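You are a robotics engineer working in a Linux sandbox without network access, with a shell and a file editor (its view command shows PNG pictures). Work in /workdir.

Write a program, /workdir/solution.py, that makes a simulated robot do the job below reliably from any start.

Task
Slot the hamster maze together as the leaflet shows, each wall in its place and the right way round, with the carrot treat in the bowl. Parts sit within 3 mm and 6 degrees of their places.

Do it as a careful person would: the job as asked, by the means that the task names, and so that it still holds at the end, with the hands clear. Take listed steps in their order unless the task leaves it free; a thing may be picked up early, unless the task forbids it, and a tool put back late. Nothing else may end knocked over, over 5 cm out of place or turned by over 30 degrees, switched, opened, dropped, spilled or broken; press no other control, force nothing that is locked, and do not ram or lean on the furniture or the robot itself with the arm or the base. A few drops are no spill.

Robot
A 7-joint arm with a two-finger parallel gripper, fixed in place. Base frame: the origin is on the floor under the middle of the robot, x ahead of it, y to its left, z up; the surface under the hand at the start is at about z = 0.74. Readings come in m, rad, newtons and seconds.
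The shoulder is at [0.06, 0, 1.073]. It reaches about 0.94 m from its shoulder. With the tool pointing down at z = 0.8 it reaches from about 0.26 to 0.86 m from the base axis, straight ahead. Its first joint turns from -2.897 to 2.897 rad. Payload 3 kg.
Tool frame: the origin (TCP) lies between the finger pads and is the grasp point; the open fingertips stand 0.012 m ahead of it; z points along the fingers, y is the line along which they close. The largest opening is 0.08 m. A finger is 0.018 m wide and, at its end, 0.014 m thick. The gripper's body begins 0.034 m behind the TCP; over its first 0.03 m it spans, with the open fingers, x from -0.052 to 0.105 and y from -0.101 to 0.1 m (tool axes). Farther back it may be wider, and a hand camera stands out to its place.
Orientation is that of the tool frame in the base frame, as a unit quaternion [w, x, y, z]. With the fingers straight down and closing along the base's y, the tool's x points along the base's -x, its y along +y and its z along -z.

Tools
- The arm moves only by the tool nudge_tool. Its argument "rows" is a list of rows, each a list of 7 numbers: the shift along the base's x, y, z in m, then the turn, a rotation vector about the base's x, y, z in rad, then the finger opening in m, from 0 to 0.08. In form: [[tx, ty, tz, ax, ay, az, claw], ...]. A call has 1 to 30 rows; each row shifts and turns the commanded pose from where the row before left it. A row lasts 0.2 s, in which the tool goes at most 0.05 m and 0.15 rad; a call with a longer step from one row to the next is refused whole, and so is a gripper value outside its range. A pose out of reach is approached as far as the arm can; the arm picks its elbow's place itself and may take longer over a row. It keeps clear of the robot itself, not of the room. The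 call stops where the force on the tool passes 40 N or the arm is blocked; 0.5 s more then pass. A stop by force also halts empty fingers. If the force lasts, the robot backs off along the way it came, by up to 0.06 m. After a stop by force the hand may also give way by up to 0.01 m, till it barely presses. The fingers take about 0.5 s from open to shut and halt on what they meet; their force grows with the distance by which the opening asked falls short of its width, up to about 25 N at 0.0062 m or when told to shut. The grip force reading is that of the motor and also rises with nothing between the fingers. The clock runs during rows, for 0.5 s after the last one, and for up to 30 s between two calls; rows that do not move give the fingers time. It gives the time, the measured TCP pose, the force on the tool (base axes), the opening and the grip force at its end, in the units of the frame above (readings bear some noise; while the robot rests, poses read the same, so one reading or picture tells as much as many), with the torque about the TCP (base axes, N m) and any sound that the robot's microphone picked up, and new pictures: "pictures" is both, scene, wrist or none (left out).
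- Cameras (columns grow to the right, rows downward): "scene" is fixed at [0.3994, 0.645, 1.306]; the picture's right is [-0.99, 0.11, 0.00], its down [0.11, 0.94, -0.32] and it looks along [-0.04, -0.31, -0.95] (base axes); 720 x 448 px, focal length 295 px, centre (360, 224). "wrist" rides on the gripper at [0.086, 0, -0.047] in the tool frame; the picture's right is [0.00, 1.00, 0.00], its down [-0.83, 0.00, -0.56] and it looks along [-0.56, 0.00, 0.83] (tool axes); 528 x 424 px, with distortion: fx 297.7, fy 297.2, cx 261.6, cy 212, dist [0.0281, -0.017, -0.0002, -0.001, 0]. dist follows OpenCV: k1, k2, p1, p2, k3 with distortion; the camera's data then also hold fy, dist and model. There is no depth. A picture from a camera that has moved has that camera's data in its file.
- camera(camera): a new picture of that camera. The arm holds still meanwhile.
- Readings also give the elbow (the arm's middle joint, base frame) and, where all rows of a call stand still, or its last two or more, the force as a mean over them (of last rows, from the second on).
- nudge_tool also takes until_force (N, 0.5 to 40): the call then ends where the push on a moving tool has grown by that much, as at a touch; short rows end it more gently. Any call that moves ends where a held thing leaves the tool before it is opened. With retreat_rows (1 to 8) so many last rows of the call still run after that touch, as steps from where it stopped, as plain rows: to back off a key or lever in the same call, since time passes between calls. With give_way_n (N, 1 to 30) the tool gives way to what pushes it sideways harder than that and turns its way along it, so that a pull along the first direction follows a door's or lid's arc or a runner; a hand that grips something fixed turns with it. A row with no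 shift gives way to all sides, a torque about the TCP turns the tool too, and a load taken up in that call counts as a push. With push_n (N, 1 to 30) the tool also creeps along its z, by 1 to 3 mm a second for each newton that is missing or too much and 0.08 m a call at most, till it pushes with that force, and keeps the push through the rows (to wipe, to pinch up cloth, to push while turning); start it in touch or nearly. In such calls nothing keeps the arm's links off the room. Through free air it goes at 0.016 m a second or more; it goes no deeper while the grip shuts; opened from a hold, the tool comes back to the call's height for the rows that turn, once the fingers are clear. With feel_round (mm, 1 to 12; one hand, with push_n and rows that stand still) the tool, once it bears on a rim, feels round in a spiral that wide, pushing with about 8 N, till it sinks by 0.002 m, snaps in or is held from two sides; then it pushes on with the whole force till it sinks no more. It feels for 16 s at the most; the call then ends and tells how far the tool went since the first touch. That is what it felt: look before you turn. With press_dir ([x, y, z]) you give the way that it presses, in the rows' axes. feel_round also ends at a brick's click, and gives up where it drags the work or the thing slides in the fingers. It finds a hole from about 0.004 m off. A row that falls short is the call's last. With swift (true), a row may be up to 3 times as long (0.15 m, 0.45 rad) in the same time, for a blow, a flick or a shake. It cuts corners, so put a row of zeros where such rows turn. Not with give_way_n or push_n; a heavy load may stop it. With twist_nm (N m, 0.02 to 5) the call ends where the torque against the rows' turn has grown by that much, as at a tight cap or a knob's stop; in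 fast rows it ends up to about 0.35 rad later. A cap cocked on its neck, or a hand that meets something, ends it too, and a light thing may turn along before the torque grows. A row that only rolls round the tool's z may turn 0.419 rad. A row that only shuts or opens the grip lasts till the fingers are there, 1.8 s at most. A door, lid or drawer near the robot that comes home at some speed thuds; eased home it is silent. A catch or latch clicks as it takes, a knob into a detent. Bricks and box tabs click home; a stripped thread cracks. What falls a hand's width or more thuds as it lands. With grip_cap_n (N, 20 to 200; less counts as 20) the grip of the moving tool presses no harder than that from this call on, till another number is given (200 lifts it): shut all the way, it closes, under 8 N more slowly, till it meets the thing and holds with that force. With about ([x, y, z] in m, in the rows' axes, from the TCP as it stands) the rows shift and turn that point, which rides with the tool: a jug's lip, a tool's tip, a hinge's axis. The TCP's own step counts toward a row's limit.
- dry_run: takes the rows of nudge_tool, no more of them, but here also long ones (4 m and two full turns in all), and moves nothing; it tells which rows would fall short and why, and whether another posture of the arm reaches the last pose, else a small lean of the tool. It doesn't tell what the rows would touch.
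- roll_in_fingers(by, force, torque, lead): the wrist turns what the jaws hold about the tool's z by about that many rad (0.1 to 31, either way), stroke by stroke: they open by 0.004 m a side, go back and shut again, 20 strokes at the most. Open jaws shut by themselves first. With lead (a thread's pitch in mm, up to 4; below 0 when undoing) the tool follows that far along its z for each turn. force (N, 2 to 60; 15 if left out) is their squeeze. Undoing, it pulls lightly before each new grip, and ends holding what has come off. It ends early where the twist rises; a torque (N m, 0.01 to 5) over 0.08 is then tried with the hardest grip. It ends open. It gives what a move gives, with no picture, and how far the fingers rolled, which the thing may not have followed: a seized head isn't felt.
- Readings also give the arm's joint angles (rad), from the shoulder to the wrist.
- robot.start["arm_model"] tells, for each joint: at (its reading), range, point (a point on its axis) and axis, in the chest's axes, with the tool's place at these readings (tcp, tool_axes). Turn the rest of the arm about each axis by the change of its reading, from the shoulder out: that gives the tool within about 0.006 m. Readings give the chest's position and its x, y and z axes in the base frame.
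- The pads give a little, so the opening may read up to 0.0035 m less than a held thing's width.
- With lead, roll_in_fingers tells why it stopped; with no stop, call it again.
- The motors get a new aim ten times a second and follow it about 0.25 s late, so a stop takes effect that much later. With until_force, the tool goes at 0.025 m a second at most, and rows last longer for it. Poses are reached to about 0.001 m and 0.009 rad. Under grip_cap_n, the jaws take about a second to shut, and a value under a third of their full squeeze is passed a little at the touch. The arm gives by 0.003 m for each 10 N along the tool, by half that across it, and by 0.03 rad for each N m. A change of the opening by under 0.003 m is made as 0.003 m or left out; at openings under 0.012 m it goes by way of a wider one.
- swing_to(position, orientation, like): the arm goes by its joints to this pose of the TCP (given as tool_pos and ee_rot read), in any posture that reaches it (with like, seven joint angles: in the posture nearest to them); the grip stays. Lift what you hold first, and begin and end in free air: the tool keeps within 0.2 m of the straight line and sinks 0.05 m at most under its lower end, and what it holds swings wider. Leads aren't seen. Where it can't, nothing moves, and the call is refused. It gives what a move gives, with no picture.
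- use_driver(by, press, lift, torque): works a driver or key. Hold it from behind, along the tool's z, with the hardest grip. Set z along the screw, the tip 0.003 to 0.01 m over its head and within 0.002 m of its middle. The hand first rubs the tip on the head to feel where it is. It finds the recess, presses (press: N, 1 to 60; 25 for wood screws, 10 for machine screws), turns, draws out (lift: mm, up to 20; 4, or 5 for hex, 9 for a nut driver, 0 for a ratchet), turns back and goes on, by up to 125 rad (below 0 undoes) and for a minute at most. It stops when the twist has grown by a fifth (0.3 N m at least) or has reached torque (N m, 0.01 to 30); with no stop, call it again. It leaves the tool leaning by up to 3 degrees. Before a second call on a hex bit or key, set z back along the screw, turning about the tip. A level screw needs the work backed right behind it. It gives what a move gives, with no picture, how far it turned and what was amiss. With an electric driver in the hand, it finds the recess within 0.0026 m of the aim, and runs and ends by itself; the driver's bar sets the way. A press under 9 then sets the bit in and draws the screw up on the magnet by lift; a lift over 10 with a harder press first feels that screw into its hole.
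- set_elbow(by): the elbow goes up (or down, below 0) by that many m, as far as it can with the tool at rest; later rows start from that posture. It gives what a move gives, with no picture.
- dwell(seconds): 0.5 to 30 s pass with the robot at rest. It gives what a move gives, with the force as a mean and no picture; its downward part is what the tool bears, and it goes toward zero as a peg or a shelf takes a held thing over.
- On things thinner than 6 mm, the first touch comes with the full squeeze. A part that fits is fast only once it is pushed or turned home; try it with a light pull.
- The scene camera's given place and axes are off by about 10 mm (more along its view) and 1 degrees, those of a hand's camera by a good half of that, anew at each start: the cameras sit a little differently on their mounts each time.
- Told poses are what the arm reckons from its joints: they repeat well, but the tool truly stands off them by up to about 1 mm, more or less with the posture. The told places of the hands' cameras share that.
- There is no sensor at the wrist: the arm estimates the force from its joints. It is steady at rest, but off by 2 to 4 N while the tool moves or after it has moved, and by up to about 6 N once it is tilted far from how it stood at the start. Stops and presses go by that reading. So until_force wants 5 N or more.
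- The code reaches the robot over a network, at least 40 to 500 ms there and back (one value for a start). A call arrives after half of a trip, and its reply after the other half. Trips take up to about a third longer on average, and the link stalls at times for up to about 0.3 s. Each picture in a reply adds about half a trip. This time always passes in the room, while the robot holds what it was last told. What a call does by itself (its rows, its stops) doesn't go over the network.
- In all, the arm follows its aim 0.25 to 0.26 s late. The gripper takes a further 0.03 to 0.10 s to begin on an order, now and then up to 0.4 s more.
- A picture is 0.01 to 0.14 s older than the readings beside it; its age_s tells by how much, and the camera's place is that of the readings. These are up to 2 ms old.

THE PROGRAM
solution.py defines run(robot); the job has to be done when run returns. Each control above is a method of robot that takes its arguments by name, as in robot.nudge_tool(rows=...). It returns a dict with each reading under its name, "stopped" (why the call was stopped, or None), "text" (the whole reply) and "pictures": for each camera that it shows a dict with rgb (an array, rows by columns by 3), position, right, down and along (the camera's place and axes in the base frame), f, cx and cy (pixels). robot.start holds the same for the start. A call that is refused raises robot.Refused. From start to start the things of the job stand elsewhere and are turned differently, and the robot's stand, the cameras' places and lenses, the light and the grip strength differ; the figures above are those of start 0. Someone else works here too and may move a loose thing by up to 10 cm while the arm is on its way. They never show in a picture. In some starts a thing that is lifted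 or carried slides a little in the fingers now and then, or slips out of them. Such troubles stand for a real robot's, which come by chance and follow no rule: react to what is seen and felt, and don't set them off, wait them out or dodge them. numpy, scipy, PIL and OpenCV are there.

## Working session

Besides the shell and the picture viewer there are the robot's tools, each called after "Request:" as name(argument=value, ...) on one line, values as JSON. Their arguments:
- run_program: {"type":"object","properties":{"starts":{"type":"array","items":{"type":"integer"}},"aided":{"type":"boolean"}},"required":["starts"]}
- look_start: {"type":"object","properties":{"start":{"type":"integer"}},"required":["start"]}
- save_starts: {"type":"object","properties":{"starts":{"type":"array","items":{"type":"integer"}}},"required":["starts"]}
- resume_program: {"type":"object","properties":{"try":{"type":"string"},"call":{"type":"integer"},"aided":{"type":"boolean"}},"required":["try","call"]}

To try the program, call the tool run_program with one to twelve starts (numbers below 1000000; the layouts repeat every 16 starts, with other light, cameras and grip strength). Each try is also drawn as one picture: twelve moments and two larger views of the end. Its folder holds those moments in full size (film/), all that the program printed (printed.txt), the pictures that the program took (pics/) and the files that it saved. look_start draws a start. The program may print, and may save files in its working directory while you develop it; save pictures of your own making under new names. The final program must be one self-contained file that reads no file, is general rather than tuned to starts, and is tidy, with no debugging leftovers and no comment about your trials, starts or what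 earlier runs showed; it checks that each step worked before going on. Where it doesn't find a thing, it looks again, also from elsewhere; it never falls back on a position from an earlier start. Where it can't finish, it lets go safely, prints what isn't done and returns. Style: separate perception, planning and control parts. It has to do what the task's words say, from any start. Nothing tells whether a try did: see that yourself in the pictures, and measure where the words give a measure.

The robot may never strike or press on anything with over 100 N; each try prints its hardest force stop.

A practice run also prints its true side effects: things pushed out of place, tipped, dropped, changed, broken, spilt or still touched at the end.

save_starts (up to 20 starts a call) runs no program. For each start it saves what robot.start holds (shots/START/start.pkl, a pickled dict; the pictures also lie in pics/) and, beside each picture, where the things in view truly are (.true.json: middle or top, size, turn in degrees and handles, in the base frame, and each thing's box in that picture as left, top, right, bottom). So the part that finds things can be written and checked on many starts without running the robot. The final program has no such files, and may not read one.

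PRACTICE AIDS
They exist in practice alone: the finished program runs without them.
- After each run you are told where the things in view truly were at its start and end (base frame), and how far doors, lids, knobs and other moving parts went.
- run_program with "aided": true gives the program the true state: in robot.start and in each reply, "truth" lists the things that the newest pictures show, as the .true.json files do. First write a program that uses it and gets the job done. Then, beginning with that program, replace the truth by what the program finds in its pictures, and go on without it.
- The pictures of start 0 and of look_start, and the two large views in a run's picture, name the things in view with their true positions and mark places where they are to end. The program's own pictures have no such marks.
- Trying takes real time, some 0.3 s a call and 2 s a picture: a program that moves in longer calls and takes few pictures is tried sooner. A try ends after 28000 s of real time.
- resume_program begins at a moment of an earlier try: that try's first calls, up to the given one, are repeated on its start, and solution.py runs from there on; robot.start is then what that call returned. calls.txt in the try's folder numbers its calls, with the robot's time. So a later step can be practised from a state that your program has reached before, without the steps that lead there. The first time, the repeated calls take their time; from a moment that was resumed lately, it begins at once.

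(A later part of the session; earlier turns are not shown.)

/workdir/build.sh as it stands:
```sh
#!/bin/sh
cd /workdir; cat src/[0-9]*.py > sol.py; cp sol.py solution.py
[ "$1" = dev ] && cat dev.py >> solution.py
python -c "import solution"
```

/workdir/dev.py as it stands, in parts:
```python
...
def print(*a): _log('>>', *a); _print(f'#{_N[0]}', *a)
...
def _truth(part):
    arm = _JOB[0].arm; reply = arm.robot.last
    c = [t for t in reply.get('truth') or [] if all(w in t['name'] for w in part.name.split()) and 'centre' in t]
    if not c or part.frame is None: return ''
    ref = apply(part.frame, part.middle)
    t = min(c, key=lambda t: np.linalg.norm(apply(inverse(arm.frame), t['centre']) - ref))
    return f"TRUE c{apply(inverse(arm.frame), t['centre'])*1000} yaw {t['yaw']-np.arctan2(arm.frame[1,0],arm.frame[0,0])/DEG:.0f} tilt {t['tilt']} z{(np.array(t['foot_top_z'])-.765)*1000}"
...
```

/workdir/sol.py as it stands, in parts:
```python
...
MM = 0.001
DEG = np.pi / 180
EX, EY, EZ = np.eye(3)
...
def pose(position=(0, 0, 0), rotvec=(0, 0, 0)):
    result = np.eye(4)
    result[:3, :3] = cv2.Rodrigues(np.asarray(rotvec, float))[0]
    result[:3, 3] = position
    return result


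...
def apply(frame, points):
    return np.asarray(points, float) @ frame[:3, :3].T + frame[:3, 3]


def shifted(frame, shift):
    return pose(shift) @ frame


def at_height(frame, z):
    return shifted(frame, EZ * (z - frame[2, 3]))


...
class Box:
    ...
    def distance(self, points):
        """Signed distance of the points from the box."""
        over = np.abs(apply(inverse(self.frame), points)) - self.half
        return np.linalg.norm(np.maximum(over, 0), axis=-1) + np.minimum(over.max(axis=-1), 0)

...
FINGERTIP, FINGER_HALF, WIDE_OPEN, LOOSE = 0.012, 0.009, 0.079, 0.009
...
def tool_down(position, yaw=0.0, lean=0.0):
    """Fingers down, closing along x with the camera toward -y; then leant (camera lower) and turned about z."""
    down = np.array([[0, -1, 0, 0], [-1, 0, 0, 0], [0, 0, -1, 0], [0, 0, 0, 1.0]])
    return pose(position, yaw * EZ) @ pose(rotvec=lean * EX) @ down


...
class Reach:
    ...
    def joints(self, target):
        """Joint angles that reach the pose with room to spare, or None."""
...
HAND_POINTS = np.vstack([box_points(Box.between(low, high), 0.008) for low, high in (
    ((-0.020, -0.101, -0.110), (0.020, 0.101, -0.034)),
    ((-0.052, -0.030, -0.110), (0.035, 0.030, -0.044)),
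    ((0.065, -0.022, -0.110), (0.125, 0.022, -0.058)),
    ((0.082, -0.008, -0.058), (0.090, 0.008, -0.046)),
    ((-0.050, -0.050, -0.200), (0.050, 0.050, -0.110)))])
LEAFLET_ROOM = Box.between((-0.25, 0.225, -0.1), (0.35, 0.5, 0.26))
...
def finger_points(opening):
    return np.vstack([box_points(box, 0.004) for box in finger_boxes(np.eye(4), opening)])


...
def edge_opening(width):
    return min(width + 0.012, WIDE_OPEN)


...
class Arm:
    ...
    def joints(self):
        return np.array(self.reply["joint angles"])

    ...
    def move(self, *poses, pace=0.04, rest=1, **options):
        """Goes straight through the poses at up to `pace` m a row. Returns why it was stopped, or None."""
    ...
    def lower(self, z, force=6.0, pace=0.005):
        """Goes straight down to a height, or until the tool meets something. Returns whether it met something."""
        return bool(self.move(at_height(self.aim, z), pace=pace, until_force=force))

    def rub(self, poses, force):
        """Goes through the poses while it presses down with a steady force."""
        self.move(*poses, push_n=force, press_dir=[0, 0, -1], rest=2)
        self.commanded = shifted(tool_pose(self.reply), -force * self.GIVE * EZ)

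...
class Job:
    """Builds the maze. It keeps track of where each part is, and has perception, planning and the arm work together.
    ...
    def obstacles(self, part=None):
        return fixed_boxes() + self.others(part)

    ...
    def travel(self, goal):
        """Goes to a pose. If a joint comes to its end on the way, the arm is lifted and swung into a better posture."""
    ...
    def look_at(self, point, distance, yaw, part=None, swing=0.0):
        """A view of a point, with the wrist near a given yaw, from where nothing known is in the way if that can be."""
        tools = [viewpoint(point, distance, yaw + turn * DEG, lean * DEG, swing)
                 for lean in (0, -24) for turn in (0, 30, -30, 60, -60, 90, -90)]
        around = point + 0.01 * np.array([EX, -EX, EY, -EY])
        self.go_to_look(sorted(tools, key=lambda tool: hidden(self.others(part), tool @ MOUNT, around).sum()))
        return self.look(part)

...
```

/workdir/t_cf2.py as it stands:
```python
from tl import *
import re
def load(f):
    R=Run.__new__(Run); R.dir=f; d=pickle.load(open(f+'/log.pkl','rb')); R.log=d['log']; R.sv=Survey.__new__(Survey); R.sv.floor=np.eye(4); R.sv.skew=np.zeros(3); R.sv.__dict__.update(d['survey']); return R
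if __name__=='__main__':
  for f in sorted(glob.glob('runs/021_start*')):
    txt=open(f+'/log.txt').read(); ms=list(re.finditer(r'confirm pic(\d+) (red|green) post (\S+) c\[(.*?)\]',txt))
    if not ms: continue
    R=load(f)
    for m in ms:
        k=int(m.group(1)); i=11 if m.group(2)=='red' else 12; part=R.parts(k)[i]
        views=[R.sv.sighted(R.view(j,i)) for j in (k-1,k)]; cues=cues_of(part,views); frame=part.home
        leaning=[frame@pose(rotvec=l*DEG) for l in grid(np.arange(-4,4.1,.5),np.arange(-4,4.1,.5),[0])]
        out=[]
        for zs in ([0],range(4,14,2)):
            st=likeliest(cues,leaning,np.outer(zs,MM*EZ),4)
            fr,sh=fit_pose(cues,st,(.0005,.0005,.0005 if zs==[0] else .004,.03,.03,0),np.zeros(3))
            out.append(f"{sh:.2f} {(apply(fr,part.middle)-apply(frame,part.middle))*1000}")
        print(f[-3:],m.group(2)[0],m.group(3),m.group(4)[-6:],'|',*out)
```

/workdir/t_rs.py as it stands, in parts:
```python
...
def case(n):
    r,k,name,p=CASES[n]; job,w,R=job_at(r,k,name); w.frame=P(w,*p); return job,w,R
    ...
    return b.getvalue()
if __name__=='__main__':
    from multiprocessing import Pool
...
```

```bash
cd /workdir; ls old; grep -rl "def drag" old *.py | head; grep -rh -A16 "def drag" old | head -50
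```

```text
solution_plain_052.py
src_ctx10a
src_ctx10b
src_ctx11a
src_ctx11b
src_ctx11c
src_ctx12a
src_ctx13a
src_ctx5
src_ctx6
src_ctx7a
src_ctx8a
src_ctx9a
src_v1
src_v2
old/src_ctx7a/70_job.py
old/src_ctx6/70_job.py
old/src_ctx8a/70_job.py
    def drag(self, part, plan):
        """Slides a part with one fingertip to a place for which there is a plan."""
        arm = self.arm
        for tool, shift in plan_drags(part, self.obstacles(part), self.reach):
            if self.planned_at(part, shifted(part.frame, shift), plan):
                break
        else:
            raise Trouble(f"the {part.name} can't be reached")
        arm.opening, self.latest = WIDE_OPEN, {}
        self.travel(shifted(tool, 0.025 * EZ))
        if arm.lower(tool[2, 3] - 0.008, 5.0):
            arm.rub([shifted(arm.aim, share * shift) for share in np.linspace(0.05, 1, 20)], 5.0)
        part.frame = shifted(part.frame, (arm.tool[:3, 3] - tool[:3, 3]) * (1, 1, 0))
        arm.move(shifted(arm.aim, 0.03 * EZ), pace=0.01, rest=0)

    def rake(self, part, plan):
        """Slides a small part to a place for which there is a plan, with a post that then goes back where it was."""
--
    def drag(self, part, plan):
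        """Slides a part with one fingertip to a place for which there is a plan."""
        arm = self.arm
        for tool, shift in plan_drags(part, self.obstacles(part), self.reach):
            if self.planned_at(part, shifted(part.frame, shift), plan):
                break
        else:
            raise Trouble(f"the {part.name} can't be reached")
        arm.opening, self.latest = WIDE_OPEN, {}
        self.travel(shifted(tool, 0.025 * EZ))
        if arm.lower(tool[2, 3] - 0.008, 5.0):
            arm.rub([shifted(arm.aim, share * shift) for share in np.linspace(0.05, 1, 20)], 5.0)
        part.frame = shifted(part.frame, (arm.tool[:3, 3] - tool[:3, 3]) * (1, 1, 0))
        arm.move(shifted(arm.aim, 0.03 * EZ), pace=0.01, rest=0)

    def rake(self, part, plan):
        """Slides a small part to a place for which there is a plan, with a post that then goes back where it was."""
--
    def drag(self, part, plan):
        """Slides a part with one fingertip to a place for which there is a plan."""
        arm = self.arm
        for tool, shift in plan_drags(part, self.obstacles(part), self.reach):
            if self.planned_at(part, shifted(part.frame, shift), plan):
                break
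        else:
            raise Trouble(f"the {part.name} can't be reached")
        arm.opening, self.latest = WIDE_OPEN, {}
        self.travel(shifted(tool, 0.025 * EZ))
        if arm.lower(tool[2, 3] - 0.008, 5.0):
            arm.rub([shifted(arm.aim, share * shift) for share in np.linspace(0.05, 1, 20)], 5.0)
        part.frame = shifted(part.frame, (arm.tool[:3, 3] - tool[:3, 3]) * (1, 1, 0))
        arm.move(shifted(arm.aim, 0.03 * EZ), pace=0.01, rest=0)
src/50_plan,60_arm written; xsetup.py = experiment helpers. run 008 (start 15): all 4 long walls + white cross wall went in with vision alignment, low force
groove lateral tolerance ~+-.7mm (rests on top otherwise), x +-2..3; no friction fit; walls pivot in fingers at ~.2Nm; jam = one end on floor top (pressing doesn't help, shift toward low end). Long wa
dry_run reply text: 'every row is in reach' / 'would fall short: ...'
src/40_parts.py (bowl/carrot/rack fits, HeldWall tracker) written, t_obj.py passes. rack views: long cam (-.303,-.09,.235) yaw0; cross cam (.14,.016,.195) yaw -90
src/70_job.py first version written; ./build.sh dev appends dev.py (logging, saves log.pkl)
```

```bash
cd /workdir; cat d_x.py | head -30
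```

```text
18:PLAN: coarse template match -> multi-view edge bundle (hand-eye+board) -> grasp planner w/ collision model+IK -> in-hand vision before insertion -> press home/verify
27:groove lateral tolerance ~+-.7mm (rests on top otherwise), x +-2..3; no friction fit; walls pivot in fingers at ~.2Nm; jam = one end on floor top (pressing doesn't help, shift toward low end). Long walls lean up to 2deg after release, cross wall chamfers co

def _exp(self):
    arm = self.arm; part = self.parts[-2]
    for z in (0.094, 0.091, 0.089):
        hold = tool_down((0, 0, z), 90 * DEG)
        arm.opening = 0.03
        self.travel(shifted(part.frame @ hold, 0.042 * EZ))
        met = arm.lower((part.frame @ hold)[2, 3], pace=0.005)
        arm.grip(0.0); arm.look()
        print(z, met, round(arm.gap * 1000, 1), arm.tool[:3, 3] * 1000, arm.force)
        arm.grip(0.03)
    arm.move(shifted(arm.aim, 0.05 * EZ))
Job.build = _exp
```

```bash
cd /workdir; cat > d_drag.py <<'E'

def _exp(self):
    arm = self.arm; wall = next(p for p in self.parts if p not in self.done)
    wall.frame = pose(np.array([329.8, 31.4, .5]) * MM, -89.7 * DEG * EZ) @ pose(rotvec=90.3 * DEG * EX) @ pose(-wall.middle)
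    arm.move(at_height(arm.aim, 0.16))
    for force, lean in ((4.0, 0), (8.0, 0), (6.0, 15)):
        arm.opening = 0.0
        tool = tool_down((0.340, wall.frame[1, 3] - 0.07, 0.002), 0, lean * DEG) @ pose(-FINGERTIP * EZ)
        self.travel(shifted(tool, 0.03 * EZ))
        arm.lower(tool[2, 3] - 0.008, 5.0, pace=0.002)
        arm.rub([shifted(arm.aim, -k * 0.002 * EY) for k in range(1, 11)], force)
        arm.move(shifted(arm.aim, 0.03 * EZ), pace=0.01, rest=0)
        self.look_at(apply(wall.frame, wall.middle), 0.27, 30 * DEG, wall)
        print(force, lean, _truth(wall))
Job.build = _exp
E
python mkres.py 055_start5 339 d_drag.py
```

```text
before [105, 106]
055_start5 [1, 1, 1, 1, 1, 1, 1, 1, 0, 0, 0, 0, 0]
```

Request:
resume_program(try="055_start5", call=339, aided=true)

```text
start 5: the program ran to its end; ended at 724 s after 22 calls; force stops 0; side effects: none; picture: runs/056_start5/film.png
truly, at the start (base frame, m): green long wall middle [0.424, 0.531, 0.79], turned -45.0 degrees; yellow long wall middle [0.494, 0.602, 0.79], turned -45.0 degrees; blue long wall middle [0.388, 0.496, 0.79], turned -45.0 degrees; brown long wall middle [0.459, 0.566, 0.79], turned -45.0 degrees; brown cross wall middle [0.804, 0.158, 0.784], turned -45.0 degrees; red cross wall middle [0.868, 0.094, 0.784], turned -45.0 degrees; white cross wall middle [0.772, 0.189, 0.784], turned -45.0 degrees; pink cross wall middle [0.836, 0.126, 0.784], turned -45.0 degrees; brown cross wall middle [0.899, 0.062, 0.784], turned -45.0 degrees; green marker post middle [0.298, 0.486, 0.809], turned -45.0 degrees; red marker post middle [0.341, 0.444, 0.809], turned -45.0 degrees; treat bowl middle [0.326, 0.337, 0.757], turned 36.0 degrees
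truly, at the end (base frame, m): green long wall middle [0.574, 0.253, 0.794], turned -45.0 degrees; yellow long wall middle [0.617, 0.296, 0.794], turned -45.0 degrees; blue long wall middle [0.659, 0.338, 0.794], turned -45.0 degrees; brown long wall middle [0.702, 0.38, 0.794], turned -45.0 degrees; brown cross wall middle [0.804, 0.158, 0.784], turned -45.0 degrees; red cross wall middle [0.596, 0.359, 0.8], turned -45.0 degrees; white cross wall middle [0.638, 0.317, 0.8], turned -45.0 degrees; pink cross wall middle [0.835, 0.125, 0.784], turned -45.0 degrees; brown cross wall middle [0.886, 0.098, 0.765], turned 35.0 degrees; green marker post middle [0.298, 0.487, 0.809], turned -45.0 degrees; red marker post middle [0.341, 0.444, 0.809], turned -45.0 degrees; treat bowl middle [0.659, 0.21, 0.766], turned 80.0 degrees; carrot treat middle [0.659, 0.211, 0.765], turned -136.0 degrees; maze floor middle [0.63, 0.309, 0.757], turned -45.0 degrees; hamster maze work board middle [0.606, 0.313, 0.752], turned -45.0 degrees; blue t-shirt middle [1.18, 0.209, 0.775], its own corners (two of the hem, then the upper outer ends) [[1.13, 0.149, 0.745], [1.175, 0.207, 0.745], [1.288, 0.173, 0.745], [1.089, 0.224, 0.745]], the middle of its top edge [1.258, 0.252, 0.749], 20% lying open
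#347 4.0 0 TRUE c[329.3  32.3  -0.9] yaw 80 tilt 90 z[-2.  2.]
#354 8.0 0 TRUE c[329.3  32.3  -0.9] yaw 80 tilt 90 z[-2.  2.]
#361 6.0 15 TRUE c[329.3  32.3  -0.9] yaw 80 tilt 90 z[-2.  2.]
#361 Not in place: brown cross wall, brown cross wall, pink cross wall, red post, green post.
calls [] pics 3 real 64
```

```bash
cd /workdir; cut -c1-150 runs/056_start5/log.txt
```

```text
   #340 nudge t676 at[347.7 -86.3 160.6] off[-0.6  0.2  0.6] [ 0.  -0.1 -0.1] F[-0.2 -0.5 -1.2] gap 20.2 q3 0.39 w-0.0,0.7 
   #341 nudge t681 at[340.2 -37.7  43.4] off[ 0.2  0.8 -0.6] [0.1 0.  0. ] F[-0.4 -0.2 -0.2] gap 0.0 q3 -0.05 w0.1,1.1 
   #342 nudge t684 at[340.3 -37.6  19. ] off[ 0.3  0.8 13. ] [0.1 0.1 0. ] F[-1.2 -0.5  0.7] gap 0.0 q3 -0.05 w0.1,1.0 TOUCH
   #343 nudge t688 at[340.4 -55.8  18.8] off[ 0.1  1.8 -0.2] [ 0.1  0.3 -0.2] F[-0.4  2.   3.9] gap 0.0 q3 -0.04 w0.1,1.0 
   #344 nudge t689 at[340.3 -56.8  44.5] off[-0.1 -1.1 -2.7] [-0.3 -0.1  0.1] F[-1.   0.3 -1.7] gap 0.0 q3 -0.05 w0.1,1.0 
   #345 nudge t692 at[318.4 -35.2 190.7] off[ 0.  -1.4 -2.3] [ 0.1 -0.4  0. ] F[-1.1 -0.8 -1.2] gap 0.0 q3 0.04 w-0.0,1.2 
   #346 nudge t693 at[318.4 -34.2 192.4] off[-0.  -0.5 -0.6] [-0.1  0.  -0. ] F[-0.8 -0.6 -1.7] gap 0.0 q3 0.04 w-0.0,1.2 
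>> 4.0 0 TRUE c[329.3  32.3  -0.9] yaw 80 tilt 90 z[-2.  2.]
   #348 nudge t696 at[340.3 -38.7  43.9] off[ 0.3 -0.3 -0.1] [0.  0.3 0.4] F[-1.5 -0.6 -0.4] gap 0.0 q3 -0.03 w0.0,1.1 
   #349 nudge t700 at[340.5 -38.7  19. ] off[ 0.5 -0.2 13. ] [0.2 0.3 0.4] F[-2.4 -0.7  0.2] gap 0.0 q3 -0.02 w0.0,1.0 TOUCH
   #350 nudge t703 at[339.6 -55.4  18.3] off[-0.9  3.2 -0.7] [-0.   0.5 -0.7] F[-0.8  5.9  8.2] gap 0.0 q3 -0.02 w0.0,1.0 
   #351 nudge t704 at[340.  -58.7  41.3] off[ 0.4 -3.3 -3.8] [-0.  -0.7  0.4] F[-1.3 -0.8 -0.9] gap 0.0 q3 -0.03 w0.0,1.0 
   #352 nudge t707 at[318.9 -36.4 189.1] off[ 0.5 -2.7 -3.9] [ 0.3 -1.   0.5] F[-0.9  0.5  0. ] gap 0.0 q3 0.07 w-0.1,1.2 
   #353 nudge t708 at[318.1 -33.5 193.2] off[-0.3  0.2  0.2] [-0.2  0.5  0. ] F[-1.1 -0.9 -0.2] gap 0.0 q3 0.07 w-0.1,1.3 
>> 8.0 0 TRUE c[329.3  32.3  -0.9] yaw 80 tilt 90 z[-2.  2.]
   #355 nudge t711 at[339.9 -41.9  43.1] off[-0.1 -0.4 -0.5] [0.2 0.2 0.2] F[-1.9 -0.4  0.4] gap 0.0 q3 0.10 w0.2,0.7 
   #356 nudge t715 at[340.4 -42.2  23.3] off[ 0.4 -0.7 17.7] [0.1 0.6 0.3] F[-0.8  0.4  0.7] gap 0.0 q3 0.10 w0.2,0.7 TOUCH
   #357 nudge t718 at[340.3 -60.9  26.1] off[-0.   1.3  2.8] [-0.1  0.2 -0.5] F[-1.9  1.3  7.3] gap 0.0 q3 0.11 w0.2,0.7 
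   #358 nudge t720 at[340.2 -61.9  51.4] off[-0.1 -1.  -2.3] [-0.1 -0.7  0.1] F[-1.3 -0.2 -1.5] gap 0.0 q3 0.10 w0.2,0.7 
   #359 nudge t722 at[318.2 -34.6 190.9] off[-0.3 -0.9 -2.1] [ 0.3 -0.5  0.1] F[-0.6 -0.1 -1.3] gap 0.0 q3 0.09 w-0.1,1.2 
   #360 nudge t724 at[318.4 -33.6 192.8] off[ 0.   0.1 -0.2] [-0.1 -0.3  0.1] F[-1.2 -0.6 -1.3] gap 0.0 q3 0.09 w-0.1,1.2 
>> 6.0 15 TRUE c[329.3  32.3  -0.9] yaw 80 tilt 90 z[-2.  2.]
>> Not in place: brown cross wall, brown cross wall, pink cross wall, red post, green post.
```

```bash
cd /workdir; sed -i 's/0.002), 0, lean \* DEG)/0.002), -90 * DEG, lean * DEG)/' d_drag.py; python mkres.py 055_start5 339 d_drag.py
```

```text
before [105, 106]
055_start5 [1, 1, 1, 1, 1, 1, 1, 1, 0, 0, 0, 0, 0]
```

Request:
resume_program(try="055_start5", call=339, aided=true)

```text
start 5: the program ran to its end; ended at 741 s after 24 calls; force stops 1, the hardest at 40 N; side effects: none; picture: runs/057_start5/film.png
truly, at the start (base frame, m): green long wall middle [0.424, 0.531, 0.79], turned -45.0 degrees; yellow long wall middle [0.494, 0.602, 0.79], turned -45.0 degrees; blue long wall middle [0.388, 0.496, 0.79], turned -45.0 degrees; brown long wall middle [0.459, 0.566, 0.79], turned -45.0 degrees; brown cross wall middle [0.804, 0.158, 0.784], turned -45.0 degrees; red cross wall middle [0.868, 0.094, 0.784], turned -45.0 degrees; white cross wall middle [0.772, 0.189, 0.784], turned -45.0 degrees; pink cross wall middle [0.836, 0.126, 0.784], turned -45.0 degrees; brown cross wall middle [0.899, 0.062, 0.784], turned -45.0 degrees; green marker post middle [0.298, 0.486, 0.809], turned -45.0 degrees; red marker post middle [0.341, 0.444, 0.809], turned -45.0 degrees; treat bowl middle [0.326, 0.337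, 0.757], turned 36.0 degrees
truly, at the end (base frame, m): green long wall middle [0.572, 0.255, 0.794], turned -45.0 degrees; yellow long wall middle [0.615, 0.298, 0.794], turned -45.0 degrees; blue long wall middle [0.657, 0.341, 0.794], turned -45.0 degrees; brown long wall middle [0.699, 0.383, 0.794], turned -45.0 degrees; brown cross wall middle [0.802, 0.16, 0.784], turned -45.0 degrees; red cross wall middle [0.593, 0.361, 0.8], turned -45.0 degrees; white cross wall middle [0.636, 0.319, 0.8], turned -45.0 degrees; pink cross wall middle [0.833, 0.129, 0.784], turned -45.0 degrees; brown cross wall middle [0.881, 0.099, 0.765], turned 35.0 degrees; green marker post middle [0.296, 0.489, 0.809], turned -45.0 degrees; red marker post middle [0.339, 0.447, 0.809], turned -45.0 degrees; treat bowl middle [0.657, 0.213, 0.766], turned 80.0 degrees; carrot treat middle [0.657, 0.213, 0.765], turned -136.0 degrees; maze floor middle [0.628, 0.312, 0.757], turned -45.0 degrees; hamster maze work board middle [0.604, 0.316, 0.752], turned -45.0 degrees; blue t-shirt middle [1.18, 0.209, 0.775], its own corners (two of the hem, then the upper outer ends) [[1.13, 0.149, 0.745], [1.175, 0.207, 0.745], [1.288, 0.173, 0.745], [1.089, 0.224, 0.745]], the middle of its top edge [1.258, 0.252, 0.749], 20% lying open
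#348 4.0 0 TRUE c[329.3  29.5  -0.9] yaw 80 tilt 90 z[-2.  2.]
#356 8.0 0 TRUE c[329.3  29.5  -0.9] yaw 80 tilt 90 z[-2.  2.]
#363 6.0 15 TRUE c[325.1  29.5  -0.9] yaw 80 tilt 90 z[-2.  2.]
#363 Not in place: brown cross wall, brown cross wall, pink cross wall, red post, green post.
calls [] pics 3 real 75
```

```bash
cd /workdir; cut -c1-150 runs/057_start5/log.txt | grep -v "z 19"
```

```text
   #340 nudge t676 at[347.9 -86.4 160.3] off[-0.4  0.1  0.3] [ 0.  -0.1 -0.1] F[-0.4 -0.6 -1.2] gap 20.2 q3 0.39 w-0.0,0.7 
   #341 nudge t683 at[339.2 -37.   44.6] off[-0.8  1.5  0.6] [-0.  -0.1 -0.2] F[-0.8 -0.3 -1.1] gap 0.0 q3 -0.29 w0.3,1.1 
   #342 nudge t685 at[340.6 -38.4  43.7] off[ 0.6 -0.  -0.3] [-0.  -0.1 -0.2] F[-2.  -0.4 -0.3] gap 0.0 q3 -0.29 w0.3,1.1 
   #343 nudge t689 at[340.6 -38.2  13.8] off[0.6 0.2 7.8] [-0.  -0.1 -0.2] F[-1.3 -0.5 -0.4] gap 0.0 q3 -0.28 w0.3,1.1 TOUCH
   #344 nudge t692 at[340.  -55.6  13.7] off[-0.7  2.6 -0.1] [0.1 0.  0. ] F[-2.   3.8  4.4] gap 0.0 q3 -0.28 w0.3,1.0 
   #345 nudge t694 at[340.4 -58.5  39.2] off[ 0.4 -2.8 -2.9] [0.1 0.1 0.4] F[-1.1  0.1 -1.6] gap 0.0 q3 -0.28 w0.3,1.0 
   #346 nudge t699 at[318.6 -36.4 189.6] off[ 0.2 -2.7 -3.4] [-0.2 -0.2  0.3] F[-1.   0.1 -0.5] gap 0.0 q3 0.06 w-0.1,1.2 
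   #347 nudge t700 at[318.3 -33.8 193.2] off[-0.1 -0.   0.2] [-0.   0.2 -0. ] F[-0.5 -0.6 -0.5] gap 0.0 q3 0.06 w-0.0,1.2 
>> 4.0 0 TRUE c[329.3  29.5  -0.9] yaw 80 tilt 90 z[-2.  2.]
   #349 nudge t706 at[340.7 -39.4  45.3] off[ 0.7 -1.   1.3] [0.1 0.  0.1] F[-1.6  0.1 -1.2] gap 0.0 q3 -0.24 w0.2,1.1 
   #350 nudge t707 at[339.8 -38.1  43.2] off[-0.2  0.3 -0.8] [0.1 0.  0.1] F[-1.   0.4 -0.9] gap 0.0 q3 -0.24 w0.2,1.1 
   #351 nudge t711 at[339.8 -37.9  13.4] off[-0.2  0.5  7.4] [0.1 0.  0.1] F[-1.7 -0.3  0.8] gap 0.0 q3 -0.23 w0.2,1.0 TOUCH
   #352 nudge t714 at[339.  -53.4  13.8] off[-0.8  4.6  0.4] [ 0.6 -0.1 -0. ] F[-3.1  8.1  7.9] gap 0.0 q3 -0.23 w0.3,1.0 
   #353 nudge t716 at[339.8 -58.   37.2] off[ 0.9 -4.7 -3.4] [-0.6 -0.1 -0.1] F[-1.6 -0.2 -0.8] gap 0.0 q3 -0.24 w0.2,1.0 
   #354 nudge t721 at[319.3 -38.  189.1] off[ 0.9 -4.3 -3.9] [ 0.4 -0.6 -0.1] F[-1.4  0.4 -0.6] gap 0.0 q3 0.10 w-0.1,1.2 
   #355 nudge t722 at[318.1 -34.  193. ] off[-0.3 -0.2  0. ] [-0.4  0.3 -0.1] F[-0.4 -0.  -1. ] gap 0.0 q3 0.11 w-0.1,1.3 
>> 8.0 0 TRUE c[329.3  29.5  -0.9] yaw 80 tilt 90 z[-2.  2.]
   #357 nudge t728 at[336.8 -38.4  44.2] off[-0.1  0.   0.6] [ 0.1 -0.   0.2] F[-1.8 -0.9 -1. ] gap 0.0 q3 -0.36 w0.1,0.7 
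   #358 nudge t731 at[336.7 -37.6  27.7] off[-0.2  0.8 22.1] [0.2 0.4 0.2] F[-0.6 -1.2 -0.6] gap 0.0 q3 -0.35 w0.1,0.7 TOUCH
   #359 nudge t732 at[336.3 -45.3  23.3] off[-0.5 12.3 -4.4] [0.2 1.  0.2] F[-0.8 -0.   0.5] gap 0.0 q3 -0.34 w0.2,0.7 row 5: the force on the tool pa
   #360 nudge t734 at[336.3 -44.8  53.9] off[0.1 0.5 3. ] [-0.1 -0.4 -0.1] F[-0.6 -0.4 -0.9] gap 0.0 q3 -0.35 w0.1,0.7 
   #361 nudge t739 at[318.6 -33.3 195.7] off[0.2 0.4 2.7] [ 0.6  0.3 -0.4] F[-1.6 -0.3  0.1] gap 0.0 q3 0.14 w-0.1,1.2 
   #362 nudge t741 at[318.2 -32.9 193. ] off[-0.3  0.8  0. ] [ 0.4 -0.1  0.1] F[-0.8 -0.3 -0.6] gap 0.0 q3 0.14 w-0.1,1.2 
>> 6.0 15 TRUE c[325.1  29.5  -0.9] yaw 80 tilt 90 z[-2.  2.]
>> Not in place: brown cross wall, brown cross wall, pink cross wall, red post, green post.
```

```bash
cd /workdir; cat > t_rs4.py <<'E'
from t_rs import *
def why(tool,openings,ob,margin):
    fingers = np.vstack([finger_points(o) for o in openings]); pts=np.vstack([HAND_POINTS, fingers]); P_=apply(tool,pts)
    m=np.repeat([margin, 0.0015], [len(HAND_POINTS), len(fingers)]); out=[]
    for k,box in enumerate(ob+[LEAFLET_ROOM]):
        d=np.min([box.distance(P_+r*EZ)-m for r in (0,.02,.04,.07)],axis=0); i=d.argmin()
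        if d[i]<0: out.append((round(d[i]*1000,1),np.round(box.frame[:3,3]*1000).astype(int).tolist(),'finger' if i>=len(HAND_POINTS) else np.round(pts[i]*1000).astype(int).tolist()))
    return sorted(out,key=lambda o:o[0])
if __name__=='__main__':
  for n in sys.argv[1:]:
    job,w,R=case(n); ob=job.obstacles(w)
    for h in (edge_holds,slit_holds):
        res=[(why(t,(edge_opening(wd),wd),ob,.002),hold,wd,t) for _,t,hold,wd in h(w,ob) if job.reach.joints(t) is not None]
        res.sort(key=lambda r:-(r[0][0][0] if r[0] else 0)); print(n,h.__name__)
        for y,hold,wd,t in res[:5]: print('  ',np.round(hold[:3,3]*1000),round(wd*1000),'lean',round(np.degrees(np.arccos(-t[2,2]))),y, job.reach.joints(shifted(t,.13*EZ)) is not None)
E
python t_rs4.py 9 203 5b; python - <<'E'
import json,glob
for f in sorted(glob.glob('/workdir/shots/*/pics/*scene.true.json'))[:3]+sorted(glob.glob('/workdir/shots/*/*scene*.true.json'))[:1]:
    d=json.load(open(f)); print(f,[t['name'] for t in (d if isinstance(d,list) else d.get('things',[]))])
E
```

```text
9 edge_holds
   [122. -12.   2.] 23 lean 7 [(np.float64(-2.5), [0, 102, 29], [4, -101, -34])] True
   [122. -12.  10.] 23 lean 7 [(np.float64(-3.1), [0, 102, 29], [12, -101, -34])] True
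   [122. -12.  18.] 23 lean 7 [(np.float64(-3.2), [0, 102, 29], [20, -101, -34]), (np.float64(-0.7), [-303, 111, -9], 'finger')] True
   [122. -12.   6.] 23 lean 7 [(np.float64(-3.7), [0, 102, 29], [12, -78, -34])] True
   [122. -12.   4.] 23 lean 15 [(np.float64(-3.8), [0, 102, 29], [12, -101, -34])] True
9 slit_holds
   [-60. -15.  21.] 42 lean 36 [(np.float64(-3.2), [50, 362, 80], [-4, 50, -200])] True
   [-62. -15.  21.] 42 lean 30 [(np.float64(-4.0), [50, 362, 80], [27, -50, -200])] True
   [-62. -15.  21.] 42 lean 30 [(np.float64(-4.0), [50, 362, 80], [-27, 50, -200])] True
   [-60. -15.  21.] 42 lean 36 [(np.float64(-7.1), [-303, 111, -9], [125, 22, -58]), (np.float64(-3.2), [50, 362, 80], [4, -50, -200]), (np.float64(-2.0), [-20, -14, -58], [125, -15, -58])] True
   [132.  -6.  52.] 11 lean 31 [(np.float64(-15.0), [50, 362, 80], [-50, 50, -200]), (np.float64(-12.6), [-20, -14, -58], [4, -101, -34]), (np.float64(-9.7), [0, 130, -62], 'finger'), (np.float64(-3.7), [0, 0, -50], [20, -101, -34]), (np.float64(-1.6), [0, 102, 29], [65, -15, -80])] True
203 edge_holds
   [-96.  12.  35.] 70 lean 20 [(np.float64(-5.7), [0, 130, -62], 'finger')] True
   [-84.  12.  35.] 70 lean 20 [(np.float64(-5.7), [0, 130, -62], 'finger')] True
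   [-72.  12.  35.] 70 lean 20 [(np.float64(-5.7), [0, 130, -62], 'finger')] True
   [-60.  12.  35.] 70 lean 20 [(np.float64(-5.7), [0, 130, -62], 'finger')] True
   [-48.  12.  35.] 70 lean 20 [(np.float64(-5.7), [0, 130, -62], 'finger')] True
203 slit_holds
   [-100.    9.    8.] 11 lean 33 [(np.float64(-1.3), [365, 16, -9], 'finger'), (np.float64(-1.1), [-20, -14, -58], 'finger')] True
   [-100.    9.    8.] 11 lean 33 [(np.float64(-1.3), [365, 16, -9], 'finger'), (np.float64(-1.1), [-20, -14, -58], 'finger')] True
   [-100.    9.    5.] 11 lean 33 [(np.float64(-1.4), [365, 16, -9], 'finger'), (np.float64(-0.1), [-20, -14, -58], 'finger')] True
   [-100.    9.    5.] 11 lean 33 [(np.float64(-1.4), [365, 16, -9], 'finger'), (np.float64(-0.1), [-20, -14, -58], 'finger')] True
   [-100.    9.    9.] 11 lean 26 [(np.float64(-1.5), [365, 16, -9], 'finger'), (np.float64(-1.0), [-20, -14, -58], 'finger')] True
5b edge_holds
   [74. 12. 35.] 70 lean 8 [(np.float64(-3.5), [275, 16, 19], [-20, 54, -34]), (np.float64(-3.1), [230, 16, 19], [20, 101, -34]), (np.float64(-0.5), [275, 16, -9], 'finger'), (np.float64(-0.1), [365, 16, -9], 'finger')] True
   [82. 12. 35.] 70 lean 8 [(np.float64(-3.5), [275, 16, 19], [-20, 54, -42]), (np.float64(-3.1), [230, 16, 19], [20, 101, -34]), (np.float64(-0.5), [275, 16, -9], 'finger'), (np.float64(-0.1), [365, 16, -9], 'finger')] True
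   [84. 12. 35.] 70 lean 0 [(np.float64(-3.5), [275, 16, 19], 'finger'), (np.float64(-3.1), [230, 16, 19], [20, 101, -34])] True
   [86. 12. 35.] 70 lean 8 [(np.float64(-3.5), [275, 16, 19], 'finger'), (np.float64(-3.2), [230, 16, 19], [20, 101, -34]), (np.float64(-0.5), [275, 16, -9], 'finger'), (np.float64(-0.1), [365, 16, -9], 'finger')] True
   [94. 12. 35.] 70 lean 8 [(np.float64(-3.5), [275, 16, 19], 'finger'), (np.float64(-3.1), [230, 16, 19], [20, 101, -34]), (np.float64(-0.5), [275, 16, -9], 'finger'), (np.float64(-0.1), [365, 16, -9], 'finger')] True
5b slit_holds
   [100.   8.  20.] 11 lean 23 [(np.float64(-1.0), [365, 16, -9], 'finger')] True
   [100.   9.  20.] 11 lean 20 [(np.float64(-1.0), [365, 16, -9], 'finger')] True
   [101.   7.  18.] 11 lean 26 [(np.float64(-1.1), [365, 16, -9], 'finger'), (np.float64(-1.0), [-20, -14, -58], 'finger')] True
   [101.   7.  18.] 11 lean 26 [(np.float64(-1.1), [365, 16, -9], 'finger'), (np.float64(-1.0), [-20, -14, -58], 'finger')] True
   [100.   8.  18.] 11 lean 22 [(np.float64(-1.1), [365, 16, -9], 'finger')] True
/workdir/shots/0/pics/000_scene.true.json ['green long wall', 'yellow long wall', 'blue long wall', 'brown long wall', 'brown cross wall', 'red cross wall', 'white cross wall', 'pink cross wall', 'brown cross wall', 'green marker post', 'red marker post', 'treat bowl', 'carrot treat', 'hamster maze work board', 'maze floor']
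/workdir/shots/1/pics/000_scene.true.json ['green long wall', 'yellow long wall', 'blue long wall', 'brown long wall', 'brown cross wall', 'red cross wall', 'white cross wall', 'pink cross wall', 'brown cross wall', 'green marker post', 'red marker post', 'treat bowl', 'carrot treat', 'maze floor', 'hamster maze work board']
/workdir/shots/10/pics/000_scene.true.json ['green long wall', 'yellow long wall', 'blue long wall', 'brown long wall', 'brown cross wall', 'red cross wall', 'white cross wall', 'pink cross wall', 'brown cross wall', 'green marker post', 'red marker post', 'treat bowl', 'carrot treat', 'hamster maze work board', 'maze floor']
```

```bash
cd /workdir; nproc; grep -h "^rack" runs/054_*/log.txt | grep white | cut -c1-170 | head -12; cat chk.py
```

```text
2
rack [('white', [185.0, 16.0], 90), ('red', [320.0, 16.0], 90), ('brown', [365.0, 16.2], 90), ('brown', [230.0, 15.9], 90), ('pink', [275.0, 15.9], 90)]
rack [('white', [185.0, 16.1], 90), ('red', [320.0, 16.2], 90), ('brown', [365.0, 16.1], 90), ('brown', [230.0, 15.9], 90), ('pink', [275.0, 16.0], 90)]
rack [('white', [185.0, 15.8], 90), ('red', [320.0, 16.1], 90), ('brown', [365.0, 16.0], 90), ('brown', [230.0, 15.8], 90), ('pink', [275.0, 15.8], 90)]
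rack [('white', [185.0, 16.0], 90), ('red', [320.0, 16.1], 90), ('brown', [365.0, 15.9], 90), ('brown', [230.0, 15.9], 90), ('pink', [275.0, 15.9], 90)]
rack [('white', [185.0, 15.9], 90), ('red', [320.0, 16.0], 90), ('brown', [230.0, 15.9], 90), ('brown', [365.0, 15.9], 90), ('pink', [275.0, 15.8], 90)]
rack [('white', [185.0, 16.1], 90), ('red', [320.0, 16.2], 90), ('brown', [230.0, 16.0], 90), ('brown', [365.0, 16.0], 90), ('pink', [275.0, 16.0], 90)]
rack [('white', [185.0, 16.0], 90), ('red', [320.0, 16.0], 90), ('brown', [230.0, 16.0], 90), ('brown', [365.0, 16.0], 90), ('pink', [275.0, 15.9], 90)]
rack [('white', [185.0, 15.9], 90), ('red', [320.0, 16.0], 90), ('brown', [230.0, 15.9], 90), ('brown', [365.0, 15.9], 90), ('pink', [275.0, 15.9], 90)]
rack [('white', [185.0, 16.1], 90), ('red', [320.0, 16.3], 90), ('brown', [230.0, 16.0], 90), ('brown', [365.0, 16.2], 90), ('pink', [275.0, 16.0], 90)]
rack [('white', [185.0, 16.0], 90), ('red', [320.0, 16.2], 90), ('brown', [365.0, 16.1], 90), ('brown', [230.0, 16.1], 90), ('pink', [275.0, 16.1], 90)]
rack [('white', [185.0, 16.0], 90), ('red', [320.0, 16.1], 90), ('brown', [365.0, 15.9], 90), ('brown', [230.0, 16.0], 90), ('pink', [275.0, 15.9], 90)]
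rack [('white', [185.0, 16.0], 90), ('red', [320.0, 16.1], 90), ('brown', [365.0, 16.1], 90), ('brown', [230.0, 15.9], 90), ('pink', [275.0, 15.9], 90)]
import numpy as np,sys
# rows: start yaw floor(x y) | green yellow blue brown | brown red white pink brown | gpost rpost bowl carrot  (mm)
T={'g':(0,-79),'y':(0,-19),'b':(0,41),'br':(0,101),'c0':(-120,11),'red':(-60,11),'wh':(0,11),'pk':(60,11),'c4':(120,11),'gp':(-126,-109),'rp':(90,-109),'bowl':(90,-49),'car':(90,-49)}
for l in sys.stdin:
    v=list(map(float,l.split())); a=np.radians(v[1]); R=np.array([[np.cos(a),-np.sin(a)],[np.sin(a),np.cos(a)]])
    p=(np.array(v[4:]).reshape(-1,2)-v[2:4])@R
    if p[4,0]>0: p[[4,8]]=p[[8,4]]
    e=np.linalg.norm(p-np.array(list(T.values())),axis=1); print(int(v[0]),'worst %.1f'%e[:-1].max(),list(T)[e[:-1].argmax()],'carrot %.1f'%e[-1])
```

View /workdir/start0/pics/000_scene.png

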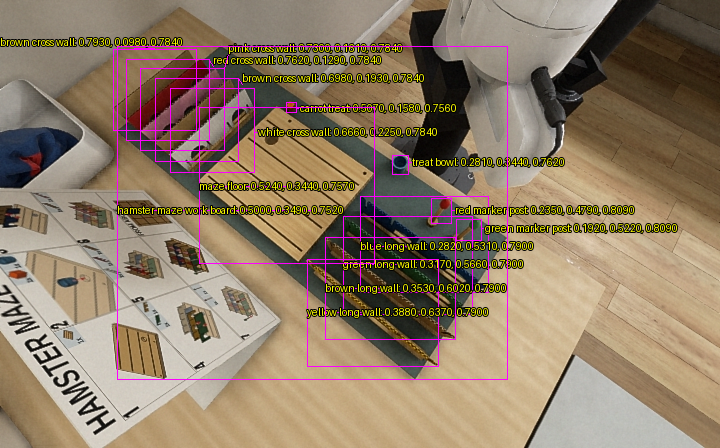

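```bash
cd /workdir; ls v | head -50; python - <<'E'
import pickle,cv2,numpy as np
d=pickle.load(open('runs/004_start2/shots.pkl','rb')); print(type(d),len(d))
s=d[8] if isinstance(d,list) else None
print(s.keys() if s is not None else d.keys())
E
```

```text
a.png
b.png
c.png
<class 'list'> 22
dict_keys(['stopped', 'text', 'taken', 'pictures'])
```

```bash
cd /workdir; python - <<'E'
import pickle,cv2,numpy as np
d=pickle.load(open('runs/004_start2/shots.pkl','rb'))
ims=[np.asarray(d[k]['pictures']['wrist']['rgb'])[:,:,::-1] for k in range(8)]
cv2.imwrite('v/a.png',cv2.resize(np.vstack([np.hstack(ims[:4]),np.hstack(ims[4:])]),None,fx=.7,fy=.7,interpolation=cv2.INTER_AREA))
E
```

```text
(no output)
```

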